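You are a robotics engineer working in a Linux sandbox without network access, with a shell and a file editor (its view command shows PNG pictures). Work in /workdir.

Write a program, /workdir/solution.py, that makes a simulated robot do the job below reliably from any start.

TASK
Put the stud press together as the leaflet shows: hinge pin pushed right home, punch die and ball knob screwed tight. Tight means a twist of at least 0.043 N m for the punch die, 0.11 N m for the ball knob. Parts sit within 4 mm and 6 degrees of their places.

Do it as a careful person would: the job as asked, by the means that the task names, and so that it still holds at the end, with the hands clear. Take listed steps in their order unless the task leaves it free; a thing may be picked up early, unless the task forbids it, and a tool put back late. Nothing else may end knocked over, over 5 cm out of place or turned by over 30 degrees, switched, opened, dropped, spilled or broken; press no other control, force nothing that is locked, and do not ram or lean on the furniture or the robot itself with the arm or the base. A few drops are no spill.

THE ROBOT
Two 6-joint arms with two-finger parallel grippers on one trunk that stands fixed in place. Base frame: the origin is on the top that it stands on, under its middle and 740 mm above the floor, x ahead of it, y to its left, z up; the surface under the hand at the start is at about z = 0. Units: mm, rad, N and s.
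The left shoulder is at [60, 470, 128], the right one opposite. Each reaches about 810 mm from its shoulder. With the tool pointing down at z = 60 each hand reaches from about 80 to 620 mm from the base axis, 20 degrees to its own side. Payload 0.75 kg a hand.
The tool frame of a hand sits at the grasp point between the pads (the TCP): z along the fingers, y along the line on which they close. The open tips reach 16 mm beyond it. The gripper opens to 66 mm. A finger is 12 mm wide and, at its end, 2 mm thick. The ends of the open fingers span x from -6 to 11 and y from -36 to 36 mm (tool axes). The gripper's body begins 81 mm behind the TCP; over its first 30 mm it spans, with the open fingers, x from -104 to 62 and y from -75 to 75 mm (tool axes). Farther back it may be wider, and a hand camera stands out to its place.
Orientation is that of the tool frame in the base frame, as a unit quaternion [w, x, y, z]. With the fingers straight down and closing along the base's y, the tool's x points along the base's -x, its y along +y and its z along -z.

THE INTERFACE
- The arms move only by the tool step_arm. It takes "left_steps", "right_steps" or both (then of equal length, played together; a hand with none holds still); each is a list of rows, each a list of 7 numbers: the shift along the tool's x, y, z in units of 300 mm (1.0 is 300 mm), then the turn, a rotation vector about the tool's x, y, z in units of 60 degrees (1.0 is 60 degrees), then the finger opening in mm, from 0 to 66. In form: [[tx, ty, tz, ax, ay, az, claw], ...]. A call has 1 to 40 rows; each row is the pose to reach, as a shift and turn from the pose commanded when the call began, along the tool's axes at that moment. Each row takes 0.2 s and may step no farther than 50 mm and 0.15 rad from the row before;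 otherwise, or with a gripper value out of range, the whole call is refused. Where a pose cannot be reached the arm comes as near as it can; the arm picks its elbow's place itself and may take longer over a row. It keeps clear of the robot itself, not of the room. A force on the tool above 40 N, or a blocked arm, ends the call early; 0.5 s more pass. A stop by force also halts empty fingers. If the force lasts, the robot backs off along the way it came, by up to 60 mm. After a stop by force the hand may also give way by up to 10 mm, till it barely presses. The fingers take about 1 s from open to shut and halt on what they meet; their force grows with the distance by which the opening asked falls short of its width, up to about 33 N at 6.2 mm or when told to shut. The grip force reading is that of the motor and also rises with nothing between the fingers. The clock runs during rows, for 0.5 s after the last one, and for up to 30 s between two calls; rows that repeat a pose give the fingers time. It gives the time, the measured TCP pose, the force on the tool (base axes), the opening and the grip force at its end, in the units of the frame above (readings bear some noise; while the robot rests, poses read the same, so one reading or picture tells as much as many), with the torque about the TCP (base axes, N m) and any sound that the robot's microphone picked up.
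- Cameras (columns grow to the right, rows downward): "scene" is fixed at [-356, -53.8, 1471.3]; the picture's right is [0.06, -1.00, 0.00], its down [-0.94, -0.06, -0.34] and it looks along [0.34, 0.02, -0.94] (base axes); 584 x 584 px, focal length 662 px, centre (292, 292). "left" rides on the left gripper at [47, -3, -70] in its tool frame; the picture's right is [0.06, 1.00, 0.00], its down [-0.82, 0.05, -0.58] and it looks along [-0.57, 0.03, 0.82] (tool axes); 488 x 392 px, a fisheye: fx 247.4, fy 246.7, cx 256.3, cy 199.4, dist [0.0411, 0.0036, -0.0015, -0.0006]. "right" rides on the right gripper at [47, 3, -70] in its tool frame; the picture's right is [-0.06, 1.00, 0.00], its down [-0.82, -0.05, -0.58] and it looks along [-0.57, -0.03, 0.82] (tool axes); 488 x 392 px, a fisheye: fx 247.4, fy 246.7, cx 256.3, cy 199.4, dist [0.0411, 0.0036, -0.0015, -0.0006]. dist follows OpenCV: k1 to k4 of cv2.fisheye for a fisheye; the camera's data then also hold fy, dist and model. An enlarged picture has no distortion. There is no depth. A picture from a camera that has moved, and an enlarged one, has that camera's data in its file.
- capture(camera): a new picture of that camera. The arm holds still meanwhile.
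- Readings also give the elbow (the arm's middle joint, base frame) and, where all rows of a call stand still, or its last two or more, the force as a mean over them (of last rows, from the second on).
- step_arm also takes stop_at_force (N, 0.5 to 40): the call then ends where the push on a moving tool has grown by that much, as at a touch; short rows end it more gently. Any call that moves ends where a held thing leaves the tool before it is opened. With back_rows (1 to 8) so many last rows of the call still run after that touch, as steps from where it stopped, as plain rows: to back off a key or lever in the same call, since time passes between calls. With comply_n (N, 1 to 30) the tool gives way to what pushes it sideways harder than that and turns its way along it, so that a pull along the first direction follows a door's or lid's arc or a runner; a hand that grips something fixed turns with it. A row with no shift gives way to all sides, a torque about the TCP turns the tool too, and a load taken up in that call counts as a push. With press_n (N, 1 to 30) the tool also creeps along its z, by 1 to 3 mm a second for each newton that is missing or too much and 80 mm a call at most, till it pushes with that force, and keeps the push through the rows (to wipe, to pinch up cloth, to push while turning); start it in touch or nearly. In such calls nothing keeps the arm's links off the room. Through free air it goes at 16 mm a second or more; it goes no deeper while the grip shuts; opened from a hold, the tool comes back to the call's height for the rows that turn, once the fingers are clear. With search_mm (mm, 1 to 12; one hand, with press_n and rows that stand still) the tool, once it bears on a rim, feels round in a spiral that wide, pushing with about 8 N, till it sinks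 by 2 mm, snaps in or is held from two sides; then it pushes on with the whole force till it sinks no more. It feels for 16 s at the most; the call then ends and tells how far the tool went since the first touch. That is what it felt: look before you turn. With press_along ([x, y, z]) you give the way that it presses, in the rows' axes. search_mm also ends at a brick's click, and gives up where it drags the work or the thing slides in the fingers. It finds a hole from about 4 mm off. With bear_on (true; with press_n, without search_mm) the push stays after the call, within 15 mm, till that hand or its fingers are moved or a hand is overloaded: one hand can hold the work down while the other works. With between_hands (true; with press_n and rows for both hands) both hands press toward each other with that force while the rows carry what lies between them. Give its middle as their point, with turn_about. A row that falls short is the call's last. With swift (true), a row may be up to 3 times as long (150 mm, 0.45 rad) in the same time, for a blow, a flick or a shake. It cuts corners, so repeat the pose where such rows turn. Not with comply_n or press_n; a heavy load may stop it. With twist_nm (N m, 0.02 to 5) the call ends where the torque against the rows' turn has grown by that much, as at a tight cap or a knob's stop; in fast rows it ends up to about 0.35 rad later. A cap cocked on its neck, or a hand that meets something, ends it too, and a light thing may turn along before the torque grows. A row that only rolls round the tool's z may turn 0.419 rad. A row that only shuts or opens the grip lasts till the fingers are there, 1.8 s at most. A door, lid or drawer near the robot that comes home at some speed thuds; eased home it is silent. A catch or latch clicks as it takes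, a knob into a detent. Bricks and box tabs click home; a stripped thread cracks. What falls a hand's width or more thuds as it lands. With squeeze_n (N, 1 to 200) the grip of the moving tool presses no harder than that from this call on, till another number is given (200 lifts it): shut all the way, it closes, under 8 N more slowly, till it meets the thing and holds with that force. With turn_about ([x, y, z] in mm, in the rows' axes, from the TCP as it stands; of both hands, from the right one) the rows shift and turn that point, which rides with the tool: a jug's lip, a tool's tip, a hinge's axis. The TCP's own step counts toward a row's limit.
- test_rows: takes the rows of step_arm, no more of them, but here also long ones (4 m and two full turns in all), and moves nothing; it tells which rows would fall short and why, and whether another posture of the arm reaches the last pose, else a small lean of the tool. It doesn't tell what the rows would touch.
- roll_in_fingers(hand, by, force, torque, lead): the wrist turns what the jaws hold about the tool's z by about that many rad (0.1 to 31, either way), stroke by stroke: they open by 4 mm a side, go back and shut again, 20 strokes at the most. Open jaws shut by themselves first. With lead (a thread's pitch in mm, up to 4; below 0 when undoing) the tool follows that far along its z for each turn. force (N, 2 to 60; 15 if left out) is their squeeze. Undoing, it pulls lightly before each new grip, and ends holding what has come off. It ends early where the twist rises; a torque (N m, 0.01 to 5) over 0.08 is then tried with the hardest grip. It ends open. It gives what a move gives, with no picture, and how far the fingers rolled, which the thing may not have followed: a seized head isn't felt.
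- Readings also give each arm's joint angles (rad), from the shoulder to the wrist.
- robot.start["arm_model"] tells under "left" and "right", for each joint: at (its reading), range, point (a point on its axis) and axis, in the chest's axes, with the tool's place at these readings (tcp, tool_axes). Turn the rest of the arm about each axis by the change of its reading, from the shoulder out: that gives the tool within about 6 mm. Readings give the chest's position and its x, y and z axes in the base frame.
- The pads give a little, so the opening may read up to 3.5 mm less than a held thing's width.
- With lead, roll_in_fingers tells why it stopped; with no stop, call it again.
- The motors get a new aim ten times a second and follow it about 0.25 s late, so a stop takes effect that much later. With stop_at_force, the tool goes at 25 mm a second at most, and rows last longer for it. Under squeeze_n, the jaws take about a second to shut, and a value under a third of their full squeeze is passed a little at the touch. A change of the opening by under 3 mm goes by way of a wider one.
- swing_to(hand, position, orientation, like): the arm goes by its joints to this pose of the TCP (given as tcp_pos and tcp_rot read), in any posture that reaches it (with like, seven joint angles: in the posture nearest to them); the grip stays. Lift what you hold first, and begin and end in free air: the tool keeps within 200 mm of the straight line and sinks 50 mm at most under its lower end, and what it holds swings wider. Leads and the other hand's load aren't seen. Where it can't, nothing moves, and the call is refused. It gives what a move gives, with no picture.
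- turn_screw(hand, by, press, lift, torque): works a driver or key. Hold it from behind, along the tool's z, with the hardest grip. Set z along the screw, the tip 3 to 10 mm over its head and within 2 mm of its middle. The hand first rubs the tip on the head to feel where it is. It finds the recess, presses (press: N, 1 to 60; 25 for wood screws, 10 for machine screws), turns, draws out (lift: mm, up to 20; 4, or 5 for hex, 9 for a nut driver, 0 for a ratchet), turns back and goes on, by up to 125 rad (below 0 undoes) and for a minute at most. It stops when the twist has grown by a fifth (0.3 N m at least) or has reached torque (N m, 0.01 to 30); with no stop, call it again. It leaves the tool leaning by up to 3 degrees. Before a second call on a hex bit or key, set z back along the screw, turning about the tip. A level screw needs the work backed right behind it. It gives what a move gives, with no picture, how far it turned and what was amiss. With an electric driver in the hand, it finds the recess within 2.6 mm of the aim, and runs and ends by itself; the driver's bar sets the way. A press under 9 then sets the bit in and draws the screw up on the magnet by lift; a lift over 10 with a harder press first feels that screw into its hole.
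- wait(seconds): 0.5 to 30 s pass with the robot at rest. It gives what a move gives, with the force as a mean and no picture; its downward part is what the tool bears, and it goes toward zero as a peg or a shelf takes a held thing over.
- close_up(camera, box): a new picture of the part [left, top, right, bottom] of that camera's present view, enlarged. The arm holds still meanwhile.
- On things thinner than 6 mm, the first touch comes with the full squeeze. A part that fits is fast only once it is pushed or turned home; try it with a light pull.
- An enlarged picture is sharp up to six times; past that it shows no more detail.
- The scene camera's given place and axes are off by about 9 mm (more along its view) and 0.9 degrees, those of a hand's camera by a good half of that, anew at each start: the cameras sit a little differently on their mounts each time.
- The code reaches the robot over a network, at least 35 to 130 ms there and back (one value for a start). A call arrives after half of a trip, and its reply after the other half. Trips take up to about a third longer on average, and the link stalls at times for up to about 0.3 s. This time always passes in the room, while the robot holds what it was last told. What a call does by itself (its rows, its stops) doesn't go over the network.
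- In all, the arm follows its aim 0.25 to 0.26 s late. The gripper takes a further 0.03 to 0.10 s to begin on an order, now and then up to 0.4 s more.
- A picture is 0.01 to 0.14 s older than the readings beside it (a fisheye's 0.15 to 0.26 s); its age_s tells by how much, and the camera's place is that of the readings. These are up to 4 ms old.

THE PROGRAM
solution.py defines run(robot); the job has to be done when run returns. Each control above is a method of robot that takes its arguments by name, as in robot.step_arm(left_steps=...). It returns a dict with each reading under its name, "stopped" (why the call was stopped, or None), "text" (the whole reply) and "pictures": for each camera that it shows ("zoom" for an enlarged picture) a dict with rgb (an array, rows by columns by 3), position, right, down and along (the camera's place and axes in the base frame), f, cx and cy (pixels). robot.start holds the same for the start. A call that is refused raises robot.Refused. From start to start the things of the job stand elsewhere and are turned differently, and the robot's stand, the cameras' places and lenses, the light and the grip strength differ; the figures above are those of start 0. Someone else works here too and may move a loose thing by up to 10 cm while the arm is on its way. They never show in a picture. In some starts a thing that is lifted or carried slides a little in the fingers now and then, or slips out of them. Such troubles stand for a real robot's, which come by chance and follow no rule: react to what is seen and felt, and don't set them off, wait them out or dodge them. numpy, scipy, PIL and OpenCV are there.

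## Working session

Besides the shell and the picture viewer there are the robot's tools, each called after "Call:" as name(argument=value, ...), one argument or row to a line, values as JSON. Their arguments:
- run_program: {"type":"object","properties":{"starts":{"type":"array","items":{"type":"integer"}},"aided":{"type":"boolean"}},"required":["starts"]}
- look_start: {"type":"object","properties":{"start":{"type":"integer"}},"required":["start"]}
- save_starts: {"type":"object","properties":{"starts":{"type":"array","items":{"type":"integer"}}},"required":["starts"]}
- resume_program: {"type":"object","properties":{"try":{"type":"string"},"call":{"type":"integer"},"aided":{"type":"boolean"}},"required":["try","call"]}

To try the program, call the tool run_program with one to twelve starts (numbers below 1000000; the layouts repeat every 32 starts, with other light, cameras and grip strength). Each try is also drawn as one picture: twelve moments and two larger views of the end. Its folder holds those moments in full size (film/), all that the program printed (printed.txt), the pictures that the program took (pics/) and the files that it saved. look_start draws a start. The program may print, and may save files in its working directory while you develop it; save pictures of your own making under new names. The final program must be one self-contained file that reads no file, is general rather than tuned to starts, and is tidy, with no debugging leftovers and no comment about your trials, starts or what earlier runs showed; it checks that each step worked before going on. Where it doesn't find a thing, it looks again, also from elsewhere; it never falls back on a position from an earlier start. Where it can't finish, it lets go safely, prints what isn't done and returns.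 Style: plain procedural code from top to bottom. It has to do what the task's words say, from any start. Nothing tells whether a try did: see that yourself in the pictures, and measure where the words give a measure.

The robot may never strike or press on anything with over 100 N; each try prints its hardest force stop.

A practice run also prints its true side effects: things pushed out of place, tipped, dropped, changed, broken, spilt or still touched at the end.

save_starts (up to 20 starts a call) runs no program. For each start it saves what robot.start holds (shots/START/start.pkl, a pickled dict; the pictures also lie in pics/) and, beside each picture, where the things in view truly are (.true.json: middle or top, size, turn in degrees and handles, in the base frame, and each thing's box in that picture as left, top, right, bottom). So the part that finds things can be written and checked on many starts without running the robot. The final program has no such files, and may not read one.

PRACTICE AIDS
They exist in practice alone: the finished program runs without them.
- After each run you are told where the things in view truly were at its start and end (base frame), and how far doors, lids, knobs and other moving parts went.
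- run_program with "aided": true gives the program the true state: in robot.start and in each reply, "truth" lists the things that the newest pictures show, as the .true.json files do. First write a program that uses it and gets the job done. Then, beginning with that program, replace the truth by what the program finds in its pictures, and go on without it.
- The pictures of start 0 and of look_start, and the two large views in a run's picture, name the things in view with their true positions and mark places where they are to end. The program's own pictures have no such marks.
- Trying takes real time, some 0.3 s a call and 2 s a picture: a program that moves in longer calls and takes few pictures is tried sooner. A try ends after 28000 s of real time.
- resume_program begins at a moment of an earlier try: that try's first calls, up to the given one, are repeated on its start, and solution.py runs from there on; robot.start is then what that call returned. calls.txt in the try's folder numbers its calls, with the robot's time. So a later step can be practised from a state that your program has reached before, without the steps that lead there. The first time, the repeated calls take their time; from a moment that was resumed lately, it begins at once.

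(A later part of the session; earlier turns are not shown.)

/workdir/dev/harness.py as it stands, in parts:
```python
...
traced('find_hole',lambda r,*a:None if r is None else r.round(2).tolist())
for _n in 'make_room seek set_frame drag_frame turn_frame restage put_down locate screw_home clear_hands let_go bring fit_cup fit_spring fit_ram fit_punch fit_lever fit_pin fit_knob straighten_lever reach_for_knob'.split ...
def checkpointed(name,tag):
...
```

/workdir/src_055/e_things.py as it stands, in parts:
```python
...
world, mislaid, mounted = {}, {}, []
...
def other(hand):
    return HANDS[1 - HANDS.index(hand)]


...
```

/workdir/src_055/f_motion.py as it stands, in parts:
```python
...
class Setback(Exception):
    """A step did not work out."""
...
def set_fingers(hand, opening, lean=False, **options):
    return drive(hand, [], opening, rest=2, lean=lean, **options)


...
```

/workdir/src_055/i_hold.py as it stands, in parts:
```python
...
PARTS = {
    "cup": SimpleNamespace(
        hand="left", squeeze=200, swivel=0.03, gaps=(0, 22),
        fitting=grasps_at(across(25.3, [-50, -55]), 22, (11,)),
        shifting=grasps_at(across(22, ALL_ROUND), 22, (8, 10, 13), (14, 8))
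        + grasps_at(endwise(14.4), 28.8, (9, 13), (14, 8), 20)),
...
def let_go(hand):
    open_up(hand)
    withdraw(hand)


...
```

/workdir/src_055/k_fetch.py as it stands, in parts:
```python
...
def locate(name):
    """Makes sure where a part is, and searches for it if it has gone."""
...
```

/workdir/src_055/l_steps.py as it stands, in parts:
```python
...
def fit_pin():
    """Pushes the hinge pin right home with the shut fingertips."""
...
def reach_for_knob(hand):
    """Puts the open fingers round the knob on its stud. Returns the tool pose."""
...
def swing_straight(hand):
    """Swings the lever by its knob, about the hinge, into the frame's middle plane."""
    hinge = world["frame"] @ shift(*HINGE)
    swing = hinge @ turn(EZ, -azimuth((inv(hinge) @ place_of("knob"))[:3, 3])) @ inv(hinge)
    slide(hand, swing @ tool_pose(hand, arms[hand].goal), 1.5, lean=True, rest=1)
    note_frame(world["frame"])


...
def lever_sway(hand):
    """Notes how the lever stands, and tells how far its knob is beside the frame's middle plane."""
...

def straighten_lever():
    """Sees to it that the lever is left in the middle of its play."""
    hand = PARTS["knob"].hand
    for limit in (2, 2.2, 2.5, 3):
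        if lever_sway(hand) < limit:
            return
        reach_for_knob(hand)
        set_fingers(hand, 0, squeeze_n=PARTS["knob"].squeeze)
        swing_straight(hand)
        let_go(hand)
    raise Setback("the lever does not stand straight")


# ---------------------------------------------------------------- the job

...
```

View /workdir/runs/055_start230/film.png

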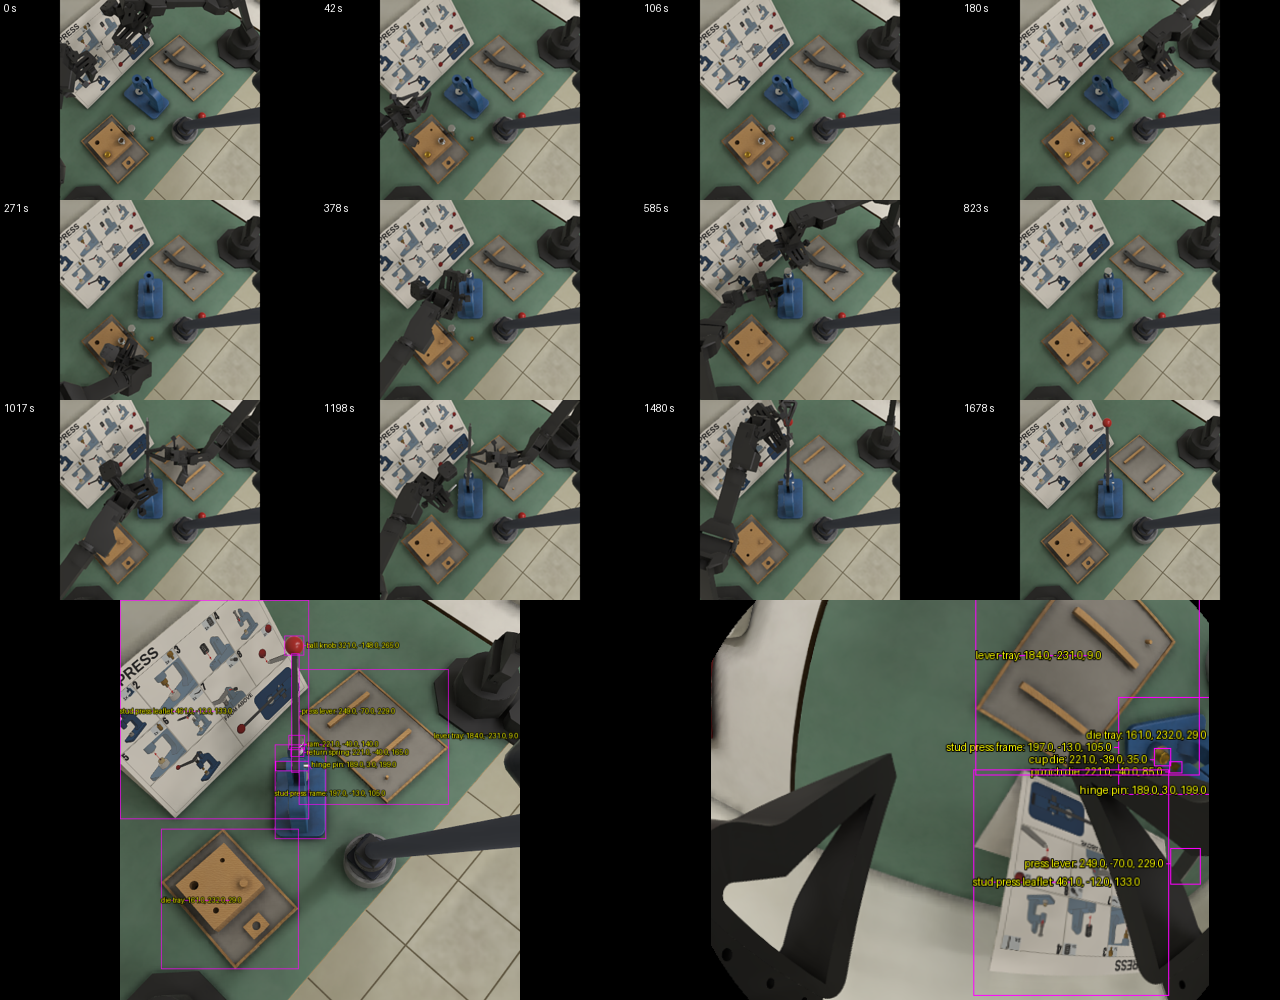

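```bash
cd /workdir && ls runs/055_start230/pics | wc -l; ls runs/055_start230/pics | head -8; ls runs/055_start230/film; cat dev/mont.py; cat dev/stat.py; cat dev/ends.sh
```

```text
302
000_left.json
000_left.png
000_right.json
000_right.png
000_scene.json
000_scene.png
004_left.json
004_left.png
00_0s.png
01_42s.png
02_106s.png
03_180s.png
04_271s.png
05_378s.png
06_585s.png
07_823s.png
08_1017s.png
09_1198s.png
10_1480s.png
11_1678s.png
#!/usr/bin/env python3
"""mont.py out cols [scale] files... : contact sheet with file names"""
import sys,os
from PIL import Image, ImageDraw
out=sys.argv[1]; cols=int(sys.argv[2]); sc=float(sys.argv[3]); fs=sys.argv[4:]
ims=[Image.open(f).convert('RGB') for f in fs]
ims=[i.resize((int(i.width*sc),int(i.height*sc)),Image.LANCZOS) for i in ims]
w=max(i.width for i in ims); h=max(i.height for i in ims)
W=Image.new('RGB',(cols*w,((len(ims)+cols-1)//cols)*h))
for k,(i,f) in enumerate(zip(ims,fs)):
    ImageDraw.Draw(i).text((3,3),os.path.basename(f)[:-4],fill=(255,255,0)); W.paste(i,((k%cols)*w,(k//cols)*h))
W.save(out)
import sys,glob,re
for f in sorted(glob.glob(f'/workdir/runs/{sys.argv[1]}_start*/log.txt'),key=lambda f:int(re.findall(r'start(\d+)',f)[0])):
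    out=[];cur=None;last=0
    for l in open(f):
        m=re.match(r'\[(\d+) (\d+)s\]\s*(.*)',l)
        if not m: continue
        n,t,s=int(m[1]),int(m[2]),m[3]
        if s.startswith('>> thread_in') or s.startswith('>> slot_lever'): cur=0
        elif s.startswith('gauge') and cur is not None: cur+=1
        elif s.startswith('thread_in'): out.append(f'{s.split()[1][:2]}{cur}'); cur=None
        elif s.startswith('slot_lever'): out.append(f'sl{cur}'); cur=None
        elif s.startswith('work_pin_in'): out.append('w')
        elif s.startswith('circle'): out.append('o')
        elif s.startswith('>> restage'): out.append('R'+s.split()[2][:2])
        elif s.startswith('>> make_room'): out.append('ROOM')
        elif s.startswith('>> drag'): out.append('D')
        elif s.startswith('>> turn_frame'): out.append('T')
        elif s.startswith('>> fit_pin'): out.append('P')
        elif s.startswith('>> seek'): out.append('S')
        elif s.startswith('show_hole'): out.append('h'+s.split()[1][:3])
        elif s.startswith('!!!'): out.append('!!')
        elif s.startswith('CHECKPOINT'): out.append(f'[{s.split()[1][:4]} {t-last}]'); last=t
    print(re.findall(r'start(\d+)',f)[0],' '.join(out))
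#!/bin/bash
# ends.sh batch : true end places in frame coords
for d in /workdir/runs/$1_start*; do echo -n "$(basename $d): "; tail -8 $d/log.txt | grep -o '\(cup\|spring\|ram\|punch\|lever\|pin\|knob\) TRUE.*' | sed 's/TRUE.*in frame//; s/yaw.*//' | tr -d '\n' | sed 's/  */ /g; s/, /,/g'; echo; done
```

```bash
cd /workdir && python3 - <<'E'
def sub(f,a,b):
    s=open(f).read(); assert s.count(a)==1,(f,a,s.count(a)); open(f,'w').write(s.replace(a,b))
f='src/l_steps.py'
s=open(f).read()
i=s.index('def straighten_lever():'); j=s.index('# ---------------------------------------------------------------- the job')
s=s[:i]+'''def straighten_lever(hand):
    reach_for_knob(hand)
    set_fingers(hand, 0, squeeze_n=PARTS["knob"].squeeze)
    swing_straight(hand)
    let_go(hand)


def last_touches():
    """Leaves the lever in the middle of its play and the pin right home. Seeing to one may upset the other."""
    hand, pushed = PARTS["knob"].hand, False
    for limit in (1.6, 2, 2, 2.2, 2.2, 2.5, 2.5, 3, 3, 3):
        if lever_sway(hand) > limit:
            straighten_lever(hand)
            pushed = False
        elif pushed:
            return
        else:
            mounted.remove("pin")
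            locate("pin")
            fit_pin()
            mounted.append("pin")
            pushed = True
    raise Setback("the lever does not stand straight")


'''+s[j:]
open(f,'w').write(s)
sub(f,'''    straighten_lever()
    # The pin is only a sliding fit, so it is pushed home once more after the lever has been handled.
    mounted.remove("pin")
    locate("pin")
    fit_pin()
    mounted.append("pin")
''','''    last_touches()
''')
sub('dev/harness.py','straighten_lever reach_for_knob','straighten_lever last_touches reach_for_knob')
E
python3 dev/build.py all
```

```text
3078 lines
```

Call:
run_program(
  starts=[30,230,225,224,227,234,243,245,246,247,248,249],
  aided=true,
)

```text
start 30: the program ran to its end; ended at 1604 s after 721 calls; force stops 0; side effects: none; picture: runs/056_start30/film.png
truly, at the start (base frame, mm): stud press frame middle [220.0, -24.0, 105.0], turned -92.0 degrees; cup die middle [143.0, 267.0, 46.0], turned -89.0 degrees; return spring middle [144.0, 197.0, 61.0], turned -89.0 degrees; ram middle [161.0, 117.0, 48.0], turned 71.0 degrees; press lever middle [155.0, -258.0, 23.0], turned -86.0 degrees; hinge pin middle [190.0, 109.0, 7.0], turned -137.0 degrees; punch die middle [98.0, 297.0, 21.0], turned -24.0 degrees; ball knob middle [86.0, -74.0, 16.0], turned 161.0 degrees; stud press leaflet middle [447.0, 54.0, 133.0], turned -87.0 degrees; die tray middle [159.0, 232.0, 29.0], turned -89.0 degrees; lever tray middle [146.0, -249.0, 9.0], turned -104.0 degrees
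truly, at the end (base frame, mm): stud press frame middle [202.0, -4.0, 105.0], turned 40.0 degrees; cup die middle [225.0, -31.0, 35.0], turned 111.0 degrees; return spring middle [225.0, -31.0, 165.0], turned 100.0 degrees; ram middle [225.0, -31.0, 140.0], turned 119.0 degrees; press lever middle [252.0, -63.0, 229.0], turned 40.0 degrees; hinge pin middle [195.0, 13.0, 199.0], turned 130.0 degrees; punch die middle [224.0, -31.0, 85.0], turned -174.0 degrees; ball knob middle [321.0, -144.0, 265.0], turned 2.0 degrees; die tray middle [158.0, 233.0, 29.0], turned -89.0 degrees; lever tray middle [143.0, -219.0, 9.0], turned -122.0 degrees; stud press leaflet middle [447.0, 54.0, 133.0], turned -87.0 degrees
Setback: the lever slipped out of the right hand
The stud press is put together.

start 230: the program ran to its end; ended at 1415 s after 632 calls; force stops 0; side effects: none; picture: runs/056_start230/film.png
truly, at the start (base frame, mm): stud press frame middle [209.0, -1.0, 105.0], turned 92.0 degrees; cup die middle [149.0, 267.0, 46.0], turned -94.0 degrees; return spring middle [144.0, 197.0, 61.0], turned -94.0 degrees; ram middle [142.0, 141.0, 48.0], turned 79.0 degrees; press lever middle [194.0, -239.0, 23.0], turned -78.0 degrees; hinge pin middle [188.0, 162.0, 13.0], turned -86.0 degrees; punch die middle [75.0, 109.0, 15.0], turned -179.0 degrees; ball knob middle [-13.0, -94.0, 16.0], turned 119.0 degrees; stud press leaflet middle [461.0, -12.0, 133.0], turned -89.0 degrees; die tray middle [161.0, 231.0, 29.0], turned -94.0 degrees; lever tray middle [184.0, -231.0, 9.0], turned -95.0 degrees
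truly, at the end (base frame, mm): stud press frame middle [196.0, -7.0, 105.0], turned 42.0 degrees; cup die middle [220.0, -33.0, 35.0], turned 99.0 degrees; return spring middle [220.0, -34.0, 165.0], turned 150.0 degrees; ram middle [220.0, -33.0, 140.0], turned 53.0 degrees; press lever middle [248.0, -64.0, 229.0], turned 43.0 degrees; hinge pin middle [188.0, 10.0, 199.0], turned 131.0 degrees; punch die middle [220.0, -33.0, 85.0], turned 159.0 degrees; ball knob middle [320.0, -142.0, 265.0], turned 19.0 degrees; die tray middle [161.0, 232.0, 29.0], turned -94.0 degrees; lever tray middle [184.0, -231.0, 9.0], turned -95.0 degrees; stud press leaflet middle [461.0, -12.0, 133.0], turned -89.0 degrees
Setback: the pin slipped out of the left hand
The stud press is put together.

start 225: the program ran to its end; ended at 1592 s after 697 calls; force stops 0; side effects: none; picture: runs/056_start225/film.png
truly, at the start (base frame, mm): stud press frame middle [184.0, -27.0, 105.0], turned -87.0 degrees; cup die middle [180.0, 288.0, 46.0], turned -85.0 degrees; return spring middle [187.0, 219.0, 61.0], turned -85.0 degrees; ram middle [39.0, 261.0, 48.0], turned 15.0 degrees; press lever middle [194.0, -217.0, 23.0], turned -72.0 degrees; hinge pin middle [194.0, 58.0, 7.0], turned -98.0 degrees; punch die middle [103.0, 302.0, 21.0], turned -75.0 degrees; ball knob middle [-14.0, -104.0, 16.0], turned 12.0 degrees; stud press leaflet middle [462.0, 24.0, 133.0], turned -89.0 degrees; die tray middle [198.0, 255.0, 29.0], turned -85.0 degrees; lever tray middle [183.0, -211.0, 9.0], turned -90.0 degrees
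truly, at the end (base frame, mm): stud press frame middle [179.0, -4.0, 105.0], turned 41.0 degrees; cup die middle [203.0, -30.0, 35.0], turned 96.0 degrees; return spring middle [203.0, -30.0, 165.0], turned 115.0 degrees; ram middle [202.0, -30.0, 140.0], turned 127.0 degrees; press lever middle [230.0, -61.0, 229.0], turned 41.0 degrees; hinge pin middle [172.0, 13.0, 199.0], turned 131.0 degrees; punch die middle [202.0, -30.0, 85.0], turned -146.0 degrees; ball knob middle [301.0, -141.0, 265.0], turned -58.0 degrees; die tray middle [196.0, 256.0, 29.0], turned -85.0 degrees; lever tray middle [183.0, -211.0, 9.0], turned -90.0 degrees; stud press leaflet middle [462.0, 24.0, 133.0], turned -89.0 degrees
The stud press is put together.

start 224: the program ran to its end; ended at 2204 s after 922 calls; force stops 0; side effects: none; picture: runs/056_start224/film.png
truly, at the start (base frame, mm): stud press frame middle [172.0, 24.0, 105.0], turned -98.0 degrees; cup die middle [100.0, 295.0, 46.0], turned -90.0 degrees; return spring middle [100.0, 225.0, 61.0], turned -90.0 degrees; ram middle [-11.0, 99.0, 48.0], turned 8.0 degrees; press lever middle [138.0, -178.0, 23.0], turned -77.0 degrees; hinge pin middle [160.0, 144.0, 7.0], turned 156.0 degrees; punch die middle [44.0, 302.0, 21.0], turned -42.0 degrees; ball knob middle [-62.0, -168.0, 15.0], turned 93.0 degrees; die tray middle [115.0, 260.0, 29.0], turned -90.0 degrees; stud press leaflet middle [403.0, 102.0, 133.0], turned -90.0 degrees
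truly, at the end (base frame, mm): stud press frame middle [178.0, 33.0, 105.0], turned 41.0 degrees; cup die middle [201.0, 7.0, 35.0], turned -85.0 degrees; return spring middle [201.0, 6.0, 165.0], turned 34.0 degrees; ram middle [201.0, 6.0, 140.0], turned 81.0 degrees; press lever middle [229.0, -25.0, 229.0], turned 42.0 degrees; hinge pin middle [170.0, 49.0, 199.0], turned 131.0 degrees; punch die middle [201.0, 7.0, 85.0], turned 125.0 degrees; ball knob middle [300.0, -105.0, 265.0], turned -111.0 degrees; die tray middle [115.0, 260.0, 29.0], turned -90.0 degrees; stud press leaflet middle [406.0, 102.0, 133.0], turned -89.0 degrees; lever tray middle [123.0, -170.0, 9.0], turned -95.0 degrees
Setback: the fingers missed the pin
Setback: the pin slipped out of the left hand
Setback: the lever slipped out of the right hand
Setback: the fingers missed the lever
Setback: the pin slipped out of the left hand
Setback: the knob's hole points aside
Setback: the knob's hole points aside
The stud press is put together.

start 227: the program ran to its end; ended at 1507 s after 643 calls; force stops 0; side effects: none; picture: runs/056_start227/film.png
truly, at the start (base frame, mm): stud press frame middle [227.0, -16.0, 105.0], turned -93.0 degrees; cup die middle [144.0, 261.0, 46.0], turned -93.0 degrees; return spring middle [141.0, 191.0, 61.0], turned -93.0 degrees; ram middle [89.0, 139.0, 48.0], turned -67.0 degrees; press lever middle [190.0, -204.0, 23.0], turned -67.0 degrees; hinge pin middle [255.0, 87.0, 7.0], turned 120.0 degrees; punch die middle [98.0, 192.0, 21.0], turned 105.0 degrees; ball knob middle [-17.0, -257.0, 16.0], turned 74.0 degrees; stud press leaflet middle [451.0, -32.0, 133.0], turned -89.0 degrees; die tray middle [157.0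, 225.0, 29.0], turned -93.0 degrees; lever tray middle [179.0, -198.0, 9.0], turned -85.0 degrees
truly, at the end (base frame, mm): stud press frame middle [204.0, 9.0, 105.0], turned 39.0 degrees; cup die middle [226.0, -18.0, 35.0], turned -78.0 degrees; return spring middle [227.0, -18.0, 165.0], turned -36.0 degrees; ram middle [226.0, -18.0, 140.0], turned -16.0 degrees; press lever middle [253.0, -50.0, 229.0], turned 40.0 degrees; hinge pin middle [197.0, 26.0, 199.0], turned 129.0 degrees; punch die middle [226.0, -18.0, 85.0], turned 1.0 degrees; ball knob middle [321.0, -132.0, 265.0], turned 140.0 degrees; die tray middle [157.0, 225.0, 29.0], turned -93.0 degrees; lever tray middle [179.0, -198.0, 9.0], turned -85.0 degrees; stud press leaflet middle [451.0, -32.0, 133.0], turned -89.0 degrees
The stud press is put together.

start 234: the program ran to its end; ended at 1340 s after 592 calls; force stops 0; side effects: none; picture: runs/056_start234/film.png
truly, at the start (base frame, mm): stud press frame middle [180.0, 8.0, 105.0], turned -156.0 degrees; cup die middle [150.0, 245.0, 46.0], turned -90.0 degrees; return spring middle [150.0, 175.0, 61.0], turned -90.0 degrees; ram middle [43.0, 155.0, 48.0], turned 154.0 degrees; press lever middle [194.0, -249.0, 23.0], turned -67.0 degrees; hinge pin middle [318.0, 197.0, 7.0], turned 129.0 degrees; punch die middle [53.0, 305.0, 15.0], turned 31.0 degrees; ball knob middle [-10.0, -86.0, 16.0], turned 72.0 degrees; stud press leaflet middle [447.0, 7.0, 133.0], turned -89.0 degrees; die tray middle [165.0, 210.0, 29.0], turned -90.0 degrees; lever tray middle [183.0, -244.0, 9.0], turned -84.0 degrees
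truly, at the end (base frame, mm): stud press frame middle [184.0, -7.0, 105.0], turned 42.0 degrees; cup die middle [207.0, -33.0, 35.0], turned 97.0 degrees; return spring middle [208.0, -34.0, 165.0], turned 97.0 degrees; ram middle [207.0, -33.0, 140.0], turned 25.0 degrees; press lever middle [235.0, -65.0, 229.0], turned 42.0 degrees; hinge pin middle [176.0, 10.0, 199.0], turned 132.0 degrees; punch die middle [207.0, -33.0, 85.0], turned 75.0 degrees; ball knob middle [306.0, -144.0, 265.0], turned 14.0 degrees; die tray middle [163.0, 212.0, 29.0], turned -90.0 degrees; lever tray middle [183.0, -244.0, 9.0], turned -84.0 degrees; stud press leaflet middle [450.0, 7.0, 133.0], turned -90.0 degrees
The stud press is put together.

start 243: the program ran to its end; ended at 1355 s after 567 calls; force stops 0; side effects: none; picture: runs/056_start243/film.png
truly, at the start (base frame, mm): stud press frame middle [199.0, 8.0, 105.0], turned -86.0 degrees; cup die middle [156.0, 251.0, 46.0], turned -90.0 degrees; return spring middle [157.0, 181.0, 61.0], turned -90.0 degrees; ram middle [101.0, 267.0, 54.0], turned 28.0 degrees; press lever middle [197.0, -227.0, 23.0], turned -68.0 degrees; hinge pin middle [267.0, 82.0, 7.0], turned 67.0 degrees; punch die middle [87.0, 116.0, 15.0], turned -175.0 degrees; ball knob middle [-21.0, -234.0, 16.0], turned 163.0 degrees; stud press leaflet middle [461.0, 0.0, 133.0], turned -94.0 degrees; die tray middle [172.0, 216.0, 29.0], turned -90.0 degrees; lever tray middle [185.0, -221.0, 9.0], turned -85.0 degrees
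truly, at the end (base frame, mm): stud press frame middle [186.0, -14.0, 105.0], turned 41.0 degrees; cup die middle [209.0, -40.0, 35.0], turned -57.0 degrees; return spring middle [209.0, -40.0, 165.0], turned 36.0 degrees; ram middle [209.0, -41.0, 140.0], turned 120.0 degrees; press lever middle [237.0, -71.0, 229.0], turned 42.0 degrees; hinge pin middle [178.0, 3.0, 199.0], turned 131.0 degrees; punch die middle [208.0, -40.0, 85.0], turned 153.0 degrees; ball knob middle [308.0, -151.0, 265.0], turned -143.0 degrees; die tray middle [171.0, 215.0, 29.0], turned -90.0 degrees; lever tray middle [185.0, -221.0, 9.0], turned -85.0 degrees
The stud press is put together.

start 245: the program ran to its end; ended at 1506 s after 677 calls; force stops 0; side effects: none; picture: runs/056_start245/film.png
truly, at the start (base frame, mm): stud press frame middle [200.0, -18.0, 105.0], turned -82.0 degrees; cup die middle [163.0, 259.0, 46.0], turned -96.0 degrees; return spring middle [156.0, 189.0, 61.0], turned -96.0 degrees; ram middle [130.0, 116.0, 48.0], turned 159.0 degrees; press lever middle [172.0, -264.0, 23.0], turned -70.0 degrees; hinge pin middle [261.0, 102.0, 7.0], turned 139.0 degrees; punch die middle [34.0, 91.0, 15.0], turned -109.0 degrees; ball knob middle [-1.0, -132.0, 16.0], turned -71.0 degrees; stud press leaflet middle [445.0, 73.0, 133.0], turned -87.0 degrees; die tray middle [174.0, 222.0, 29.0], turned -96.0 degrees; lever tray middle [160.0, -258.0, 9.0], turned -88.0 degrees
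truly, at the end (base frame, mm): stud press frame middle [176.0, -16.0, 105.0], turned 41.0 degrees; cup die middle [198.0, -42.0, 35.0], turned 85.0 degrees; return spring middle [199.0, -43.0, 165.0], turned 109.0 degrees; ram middle [199.0, -43.0, 140.0], turned 142.0 degrees; press lever middle [227.0, -73.0, 229.0], turned 42.0 degrees; hinge pin middle [168.0, 1.0, 199.0], turned 131.0 degrees; punch die middle [198.0, -43.0, 85.0], turned -121.0 degrees; ball knob middle [298.0, -153.0, 265.0], turned -29.0 degrees; die tray middle [172.0, 225.0, 29.0], turned -96.0 degrees; lever tray middle [160.0, -258.0, 9.0], turned -88.0 degrees; stud press leaflet middle [445.0, 73.0, 133.0], turned -87.0 degrees
The stud press is put together.

start 246: the program ran to its end; ended at 1373 s after 621 calls; force stops 0; side effects: none; picture: runs/056_start246/film.png
truly, at the start (base frame, mm): stud press frame middle [190.0, 7.0, 105.0], turned -176.0 degrees; cup die middle [162.0, 251.0, 46.0], turned -92.0 degrees; return spring middle [159.0, 181.0, 61.0], turned -92.0 degrees; ram middle [185.0, 342.0, 48.0], turned -44.0 degrees; press lever middle [173.0, -245.0, 23.0], turned -80.0 degrees; hinge pin middle [229.0, 145.0, 13.0], turned 78.0 degrees; punch die middle [40.0, 287.0, 15.0], turned -83.0 degrees; ball knob middle [72.0, -168.0, 22.0], turned -98.0 degrees; die tray middle [175.0, 215.0, 29.0], turned -92.0 degrees; lever tray middle [163.0, -237.0, 9.0], turned -98.0 degrees; stud press leaflet middle [459.0, -9.0, 133.0], turned -99.0 degrees
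truly, at the end (base frame, mm): stud press frame middle [176.0, -8.0, 105.0], turned 36.0 degrees; cup die middle [197.0, -37.0, 35.0], turned -85.0 degrees; return spring middle [197.0, -37.0, 165.0], turned 88.0 degrees; ram middle [197.0, -36.0, 140.0], turned 38.0 degrees; press lever middle [221.0, -70.0, 229.0], turned 37.0 degrees; hinge pin middle [170.0, 9.0, 199.0], turned 126.0 degrees; punch die middle [197.0, -36.0, 85.0], turned -16.0 degrees; ball knob middle [285.0, -156.0, 266.0], turned 40.0 degrees; die tray middle [175.0, 219.0, 29.0], turned -92.0 degrees; lever tray middle [164.0, -239.0, 9.0], turned -98.0 degrees
The stud press is put together.

start 247: the program ran to its end; ended at 1924 s after 867 calls; force stops 0; side effects: press lever is still touched; picture: runs/056_start247/film.png
truly, at the start (base frame, mm): stud press frame middle [178.0, -15.0, 105.0], turned -89.0 degrees; cup die middle [124.0, 282.0, 46.0], turned -83.0 degrees; return spring middle [133.0, 213.0, 61.0], turned -83.0 degrees; ram middle [286.0, 99.0, 48.0], turned -12.0 degrees; press lever middle [189.0, -228.0, 23.0], turned -74.0 degrees; hinge pin middle [276.0, 290.0, 11.0], turned -77.0 degrees; punch die middle [105.0, 98.0, 15.0], turned 20.0 degrees; ball knob middle [-9.0, -176.0, 16.0], turned 129.0 degrees; stud press leaflet middle [456.0, 55.0, 133.0], turned -86.0 degrees; die tray middle [143.0, 249.0, 29.0], turned -83.0 degrees; lever tray middle [178.0, -221.0, 9.0], turned -92.0 degrees
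truly, at the end (base frame, mm): stud press frame middle [181.0, -7.0, 105.0], turned 45.0 degrees; cup die middle [205.0, -32.0, 35.0], turned 113.0 degrees; return spring middle [205.0, -32.0, 165.0], turned -18.0 degrees; ram middle [205.0, -32.0, 140.0], turned -85.0 degrees; press lever middle [233.0, -59.0, 281.0], turned 45.0 degrees; hinge pin middle [277.0, 344.0, 7.0], turned 79.0 degrees; punch die middle [205.0, -32.0, 85.0], turned 34.0 degrees; ball knob middle [-9.0, -176.0, 16.0], turned 129.0 degrees; stud press leaflet middle [456.0, 55.0, 133.0], turned -86.0 degrees; lever tray middle [189.0, -233.0, 9.0], turned -99.0 degrees; die tray middle [144.0, 249.0, 29.0], turned -83.0 degrees
Setback: there is nothing to turn between the fingers
Setback: the pin slipped out of the left hand
Setback: the lever does not sit right
Setback: the pin slipped out of the left hand
Setback: the right arm has no free way
Setback: the right arm has no free way
Setback: the right arm has no free way
Setback: the right arm has no free way
Setback: the right arm has no free way
Setback: the right arm has no free way
Setback: the right arm has no free way
ABORT too many setbacks

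start 248: the program ran to its end; ended at 1391 s after 604 calls; force stops 0; side effects: none; picture: runs/056_start248/film.png
truly, at the start (base frame, mm): stud press frame middle [202.0, -4.0, 105.0], turned 101.0 degrees; cup die middle [150.0, 245.0, 46.0], turned -90.0 degrees; return spring middle [150.0, 175.0, 61.0], turned -90.0 degrees; ram middle [333.0, 398.0, 48.0], turned 85.0 degrees; press lever middle [200.0, -218.0, 23.0], turned -75.0 degrees; hinge pin middle [241.0, 99.0, 7.0], turned 79.0 degrees; punch die middle [95.0, 300.0, 15.0], turned -149.0 degrees; ball knob middle [-1.0, -90.0, 16.0], turned -71.0 degrees; stud press leaflet middle [451.0, -17.0, 133.0], turned -89.0 degrees; die tray middle [165.0, 210.0, 29.0], turned -90.0 degrees; lever tray middle [189.0, -211.0, 9.0], turned -93.0 degrees
truly, at the end (base frame, mm): stud press frame middle [173.0, 6.0, 105.0], turned 41.0 degrees; cup die middle [196.0, -21.0, 35.0], turned 79.0 degrees; return spring middle [196.0, -21.0, 165.0], turned 2.0 degrees; ram middle [196.0, -21.0, 140.0], turned -12.0 degrees; press lever middle [224.0, -53.0, 229.0], turned 41.0 degrees; hinge pin middle [166.0, 22.0, 199.0], turned 131.0 degrees; punch die middle [196.0, -21.0, 85.0], turned 26.0 degrees; ball knob middle [294.0, -133.0, 265.0], turned -139.0 degrees; die tray middle [164.0, 211.0, 29.0], turned -90.0 degrees; lever tray middle [189.0, -211.0, 9.0], turned -93.0 degrees; stud press leaflet middle [451.0, -17.0, 133.0], turned -89.0 degrees
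The stud press is put together.

start 249: the program ran to its end; ended at 1363 s after 589 calls; force stops 0; side effects: none; picture: runs/056_start249/film.png
truly, at the start (base frame, mm): stud press frame middle [212.0, 2.0, 105.0], turned -78.0 degrees; cup die middle [113.0, 251.0, 46.0], turned -94.0 degrees; return spring middle [108.0, 181.0, 61.0], turned -94.0 degrees; ram middle [195.0, 392.0, 48.0], turned -67.0 degrees; press lever middle [195.0, -216.0, 23.0], turned -75.0 degrees; hinge pin middle [312.0, 185.0, 7.0], turned 15.0 degrees; punch die middle [81.0, 258.0, 21.0], turned 58.0 degrees; ball knob middle [-7.0, -153.0, 16.0], turned -43.0 degrees; stud press leaflet middle [462.0, 58.0, 133.0], turned -85.0 degrees; lever tray middle [184.0, -208.0, 9.0], turned -93.0 degrees; die tray middle [126.0, 215.0, 29.0], turned -94.0 degrees
truly, at the end (base frame, mm): stud press frame middle [180.0, 8.0, 105.0], turned 40.0 degrees; cup die middle [202.0, -19.0, 35.0], turned -76.0 degrees; return spring middle [203.0, -19.0, 165.0], turned 75.0 degrees; ram middle [202.0, -19.0, 140.0], turned -38.0 degrees; press lever middle [229.0, -51.0, 229.0], turned 40.0 degrees; hinge pin middle [172.0, 25.0, 199.0], turned 130.0 degrees; punch die middle [202.0, -19.0, 85.0], turned -98.0 degrees; ball knob middle [298.0, -133.0, 265.0], turned 26.0 degrees; lever tray middle [184.0, -208.0, 9.0], turned -93.0 degrees; die tray middle [126.0, 216.0, 29.0], turned -94.0 degrees; stud press leaflet middle [462.0, 58.0, 133.0], turned -85.0 degrees
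The stud press is put together.
```

```bash
cd /workdir; python3 dev/stat.py 056; bash dev/ends.sh 056; grep -h "SETBACK" runs/056_start{30,230,224,247}/log.txt | cut -c1-220; grep -H "lever_sway" runs/056_*/log.txt | sed 's/.*start//; s/.log.txt//' | cut -c1-130
```

```text
30 S S [seen 168] Rpi D T T [fram 178] cu1 [cup 59] [spri 58] ra1 ra1 [ram 69] Rpu [punc 271] !! S sl3 pi7 w w o w o w o w w [leve 331] P [pin 45] S h0.3 kn3 [knob 348] P
224 S S [seen 184] Rpi !! Rpi !! D T D T D T [fram 287] cu2 [cup 72] [spri 63] ra2 ra1 [ram 96] Rpu [punc 298] S !! S !! sl1 !! S sl1 pi6 w w o w o w o w w [leve 615] P [pin 37] Rkn h28. !! h21. !! h0.1 kn2 [knob 447] P
225 S S [seen 182] Rpi D T T [fram 208] cu1 [cup 68] [spri 58] ra6 ra2 [ram 144] Rpu [punc 285] sl1 pi2 w w [leve 154] P [pin 36] h0.5 kn3 [knob 290] P P
227 S S [seen 208] Rpi D T T T [fram 212] cu1 [cup 65] [spri 47] ra1 ra1 [ram 78] Rpu [punc 279] sl1 pi5 w w [leve 199] P [pin 32] h0.6 kn3 [knob 272] P
230 S S [seen 166] T [fram 51] cu3 [cup 78] [spri 52] ra2 ra1 [ram 85] Rpu [punc 259] Rpi !! S sl1 pi6 w w w [leve 269] P [pin 36] Rkn h0.6 kn3 [knob 338] P
234 S S [seen 170] T T [fram 78] cu4 [cup 94] [spri 55] ra2 ra1 [ram 90] Rpu [punc 281] sl1 pi1 w w w [leve 151] P [pin 35] Rkn h0.3 kn3 [knob 321] P
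243 S S [seen 177] D T T [fram 107] cu1 [cup 58] [spri 53] ra3 ra1 [ram 100] Rpu [punc 271] sl1 pi1 w w [leve 156] P [pin 34] h0.0 kn3 [knob 258] P P
245 S S [seen 190] T D D D T [fram 183] cu2 [cup 72] [spri 61] ra2 ra1 [ram 83] Rpu o [punc 279] Rpi sl2 pi2 w w w [leve 236] P [pin 37] h0.4 kn3 [knob 269] P
246 S S [seen 194] T T [fram 91] cu1 [cup 64] [spri 60] ra2 ra5 [ram 124] Rpu [punc 250] Rpi sl1 pi2 w w [leve 194] P [pin 33] h0.4 kn3 [knob 275] P
247 S S [seen 175] D T T [fram 102] cu2 [cup 65] [spri 62] ra2 ra1 [ram 85] Rpu !! [punc 603] sl1 !! S sl2 pi9 w w S !! S Rpi sl1 !! !! !! !! !! !! !! !! !!
248 S S [seen 198] D T [fram 95] cu1 [cup 64] [spri 49] ra1 ra1 [ram 77] Rpu [punc 274] sl1 pi1 w w o w o w o w o w w [leve 207] P [pin 36] Rkn h0.2 kn2 [knob 325] P
249 S S [seen 168] D T T [fram 110] cu1 [cup 56] [spri 59] ra3 ra1 [ram 98] Rpu [punc 288] sl1 pi2 w w [leve 156] P [pin 42] h0.7 kn3 [knob 283] P
056_start224: cup [-0.3,0.3,35.0] spring [0.5,-0.4,165.0] ram [0.5,-0.4,140.0] punch [-0.3,0.3,85.0] lever [42.2,0.4,229.0] pin [-52.3,4.5,199.0] knob [149.2,1.5,265.0] 
056_start225: cup [0.4,1.1,35.0] spring [0.4,1.1,165.0] ram [-0.3,0.3,140.0] punch [-0.3,0.3,85.0] lever [41.5,1.1,229.0] pin [-52.4,5.9,199.0] knob [148.4,2.2,265.0] 
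056_start227: cup [-0.2,0.1,35.0] spring [0.5,0.9,165.0] ram [-0.2,0.1,140.0] punch [-0.2,0.1,85.0] lever [41.7,1.0,229.0] pin [-52.6,5.3,199.0] knob [148.2,2.2,265.0] 
056_start230: cup [0.4,0.4,35.0] spring [1.1,-0.2,165.0] ram [0.4,0.4,140.0] punch [0.4,0.4,85.0] lever [42.2,0.5,229.0] pin [-53.0,5.4,199.0] knob [148.3,1.8,265.0] 
056_start234: cup [-0.3,-0.3,35.0] spring [1.1,-0.2,165.0] ram [-0.3,-0.3,140.0] punch [-0.3,-0.3,85.0] lever [42.2,-0.9,229.0] pin [-53.0,5.4,199.0] knob [148.4,-1.0,265.0] 
056_start243: cup [-0.3,0.3,35.0] spring [-0.3,0.3,165.0] ram [0.5,-0.4,140.0] punch [-0.9,-0.5,85.0] lever [41.5,1.1,229.0] pin [-53.1,5.1,199.0] knob [148.4,2.2,265.0] 
056_start245: cup [-0.9,-0.5,35.0] spring [0.5,-0.4,165.0] ram [0.5,-0.4,140.0] punch [-0.2,-1.1,85.0] lever [41.5,1.1,229.0] pin [-53.1,5.1,199.0] knob [148.4,2.2,265.0] 
056_start246: cup [0.8,-0.1,35.0] spring [0.8,-0.1,165.0] ram [-0.0,0.5,140.0] punch [-0.0,0.5,85.0] lever [41.6,-0.0,229.0] pin [-52.3,5.1,199.0] knob [148.8,1.2,266.0] 
056_start247: cup [-0.4,-0.7,35.0] spring [-0.4,-0.7,165.0] ram [-0.4,-0.7,140.0] punch [-0.4,-0.7,85.0] lever [38.5,0.0,281.0] pin [-215.3,316.1,7.0] knob [-49.8,-253.9,16.0] 
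056_start248: cup [0.5,-0.4,35.0] spring [0.5,-0.4,165.0] ram [0.5,-0.4,140.0] punch [0.5,-0.4,85.0] lever [43.0,-0.2,229.0] pin [-51.7,5.2,199.0] knob [149.3,0.1,265.0] 
056_start249: cup [-0.2,-0.5,35.0] spring [0.5,0.3,165.0] ram [-0.2,-0.5,140.0] punch [-0.2,-0.5,85.0] lever [41.7,-0.4,229.0] pin [-53.2,4.8,199.0] knob [148.9,-0.2,265.0] 
056_start30: cup [0.5,0.3,35.0] spring [0.5,0.3,165.0] ram [0.5,0.3,140.0] punch [-0.2,-0.5,85.0] lever [42.3,0.4,229.0] pin [-52.5,5.6,199.0] knob [148.7,1.2,265.0] 
[381 850s]    !!! SETBACK the lever slipped out of the right hand whole>fit_lever>slot_lever>bring>go_to_best>drive>send>_sb
[327 738s]    !!! SETBACK the pin slipped out of the left hand whole>fit_lever>stage>restage>put_down>go_to_best>drive>send>_sb
[64 213s]    !!! SETBACK the fingers missed the pin whole>set_frame>restage>take>close_on>_sb
[82 263s]    !!! SETBACK the pin slipped out of the left hand whole>set_frame>restage>put_down>go_to_best>drive>send>_sb
[456 1094s]    !!! SETBACK the lever slipped out of the right hand whole>fit_lever>slot_lever>bring>go_to_best>drive>send>_sb
[487 1185s]   !!! SETBACK the fingers missed the lever whole>fit_lever>fetch>take>close_on>_sb
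[537 1299s]  !!! SETBACK the pin slipped out of the left hand whole>fit_lever>lift>slide>drive>send>_sb
[732 1736s]  !!! SETBACK the knob's hole points aside whole>fit_knob>_sb
[758 1809s]  !!! SETBACK the knob's hole points aside whole>fit_knob>_sb
[365 759s]   !!! SETBACK there is nothing to turn between the fingers whole>fit_punch>screw_home>_sb
[529 1182s]  !!! SETBACK the pin slipped out of the left hand whole>fit_lever>watch_lever>go_and_see>go_to_best>drive>send>_sb
[734 1620s]  !!! SETBACK the lever does not sit right whole>fit_lever>confirm>_sb
[856 1906s]  !!! SETBACK the pin slipped out of the left hand whole>fit_lever>watch_lever>go_and_see>go_to_best>drive>send>_sb
[859 1914s]   !!! SETBACK the right arm has no free way whole>clear_hands>put_down>go_to_best>_sb
[860 1915s]   !!! SETBACK the right arm has no free way whole>clear_hands>put_down>go_to_best>_sb
[861 1916s]   !!! SETBACK the right arm has no free way whole>clear_hands>put_down>go_to_best>_sb
[862 1918s]   !!! SETBACK the right arm has no free way whole>clear_hands>put_down>go_to_best>_sb
[863 1919s]   !!! SETBACK the right arm has no free way whole>clear_hands>put_down>go_to_best>_sb
[864 1921s]   !!! SETBACK the right arm has no free way whole>clear_hands>put_down>go_to_best>_sb
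[865 1922s]   !!! SETBACK the right arm has no free way whole>clear_hands>put_down>go_to_best>_sb
[866 1924s]   !!! SETBACK the right arm has no free way whole>clear_hands>put_down>go_to_best>_sb
224:[884 2112s]  lever_sway [1.89, [146.8, 1.9, 265.5], 'TRUE [300.0, -105.0, 265.0] in frame [149.2, 1.5, 265.0] yaw -111.0 tilt 
224:[899 2145s]  lever_sway [0.58, [147.0, 0.6, 265.4], 'TRUE [299.0, -105.0, 265.0] in frame [148.5, 0.8, 265.0] yaw -111.0 tilt 
224:[918 2197s]  lever_sway [1.95, [147.3, 1.9, 265.2], 'TRUE [300.0, -105.0, 265.0] in frame [149.2, 1.5, 265.0] yaw -111.0 tilt 
225:[629 1435s]  lever_sway [1.07, [146.9, 1.1, 265.1], 'TRUE [302.0, -141.0, 265.0] in frame [149.1, 2.9, 265.0] yaw -58.0 tilt 6
225:[651 1496s]  lever_sway [2.34, [147.5, 2.3, 264.4], 'TRUE [302.0, -140.0, 265.0] in frame [148.3, 3.6, 265.0] yaw -58.0 tilt 6
225:[672 1532s]  lever_sway [0.22, [147.9, 0.2, 264.7], 'TRUE [301.0, -142.0, 265.0] in frame [149.2, 1.5, 265.0] yaw -59.0 tilt 6
225:[693 1583s]  lever_sway [0.96, [147.2, 1.0, 265.1], 'TRUE [301.0, -141.0, 265.0] in frame [148.4, 2.2, 265.0] yaw -58.0 tilt 6
227:[605 1404s]  lever_sway [1.96, [147.5, 2.0, 265.0], 'TRUE [321.0, -132.0, 266.0] in frame [148.2, 2.2, 266.0] yaw 140.0 tilt 6
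227:[619 1430s]  lever_sway [0.81, [146.9, -0.8, 265.2], 'TRUE [320.0, -133.0, 265.0] in frame [148.4, 0.8, 265.0] yaw 139.0 tilt 
227:[639 1495s]  lever_sway [1.36, [147.8, 1.4, 264.5], 'TRUE [321.0, -132.0, 265.0] in frame [148.2, 2.2, 265.0] yaw 140.0 tilt 6
230:[608 1350s]  lever_sway [0.03, [147.6, 0.0, 264.5], 'TRUE [320.0, -143.0, 266.0] in frame [149.0, 1.1, 266.0] yaw 18.0 tilt 61
230:[628 1406s]  lever_sway [0.92, [147.2, 0.9, 265.4], 'TRUE [320.0, -142.0, 265.0] in frame [148.3, 1.8, 265.0] yaw 19.0 tilt 61
234:[570 1287s]  lever_sway [1.6, [146.4, -1.6, 266.1], 'TRUE [306.0, -144.0, 266.0] in frame [148.4, -1.0, 266.0] yaw 14.0 tilt 6
234:[588 1331s]  lever_sway [1.38, [147.0, -1.4, 265.4], 'TRUE [306.0, -144.0, 265.0] in frame [148.4, -1.0, 265.0] yaw 14.0 tilt 
243:[512 1224s]  lever_sway [1.56, [147.1, 1.6, 265.7], 'TRUE [308.0, -151.0, 265.0] in frame [148.4, 2.2, 265.0] yaw -143.0 tilt 
243:[530 1269s]  lever_sway [2.04, [147.1, 2.0, 265.1], 'TRUE [308.0, -151.0, 265.0] in frame [148.4, 2.2, 265.0] yaw -143.0 tilt 
243:[544 1297s]  lever_sway [1.39, [147.8, 1.4, 264.7], 'TRUE [307.0, -152.0, 265.0] in frame [148.5, 0.8, 265.0] yaw -143.0 tilt 
243:[563 1346s]  lever_sway [1.99, [147.9, 2.0, 265.1], 'TRUE [308.0, -151.0, 265.0] in frame [148.4, 2.2, 265.0] yaw -143.0 tilt 
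245:[639 1421s]  lever_sway [2.3, [147.5, 2.3, 264.6], 'TRUE [298.0, -153.0, 265.0] in frame [148.4, 2.2, 265.0] yaw -29.0 tilt 61
245:[655 1451s]  lever_sway [0.34, [147.5, -0.3, 264.8], 'TRUE [297.0, -154.0, 265.0] in frame [148.5, 0.8, 265.0] yaw -30.0 tilt 
245:[673 1497s]  lever_sway [1.36, [147.3, 1.4, 264.8], 'TRUE [298.0, -153.0, 265.0] in frame [148.4, 2.2, 265.0] yaw -29.0 tilt 6
246:[581 1294s]  lever_sway [3.36, [147.2, -3.4, 264.9], 'TRUE [282.0, -158.0, 266.0] in frame [148.7, -2.4, 266.0] yaw 39.0 tilt 
246:[599 1323s]  lever_sway [0.52, [146.7, -0.5, 265.5], 'TRUE [285.0, -156.0, 266.0] in frame [148.8, 1.2, 266.0] yaw 40.0 tilt 6
246:[617 1366s]  lever_sway [0.06, [147.0, 0.1, 265.1], 'TRUE [285.0, -156.0, 266.0] in frame [148.8, 1.2, 266.0] yaw 40.0 tilt 61
248:[581 1334s]  lever_sway [0.59, [147.5, 0.6, 265.4], 'TRUE [294.0, -133.0, 266.0] in frame [149.3, 0.1, 266.0] yaw -139.0 tilt 
248:[600 1382s]  lever_sway [0.11, [147.0, -0.1, 265.3], 'TRUE [294.0, -133.0, 265.0] in frame [149.3, 0.1, 265.0] yaw -139.0 tilt
249:[549 1270s]  lever_sway [3.13, [147.3, -3.1, 265.0], 'TRUE [296.0, -134.0, 265.0] in frame [148.3, -2.4, 265.0] yaw 25.0 tilt 
249:[567 1304s]  lever_sway [0.5, [147.7, 0.5, 264.5], 'TRUE [299.0, -133.0, 265.0] in frame [149.5, 0.5, 265.0] yaw 26.0 tilt 61'
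249:[585 1355s]  lever_sway [0.62, [146.9, 0.6, 264.9], 'TRUE [298.0, -133.0, 265.0] in frame [148.9, -0.2, 265.0] yaw 26.0 tilt 6
30:[696 1536s]  lever_sway [0.71, [147.4, 0.7, 264.0], 'TRUE [321.0, -144.0, 265.0] in frame [148.7, 1.2, 265.0] yaw 2.0 tilt 61']
30:[717 1595s]  lever_sway [0.78, [147.3, 0.8, 265.5], 'TRUE [321.0, -144.0, 265.0] in frame [148.7, 1.2, 265.0] yaw 2.0 tilt 61']
```

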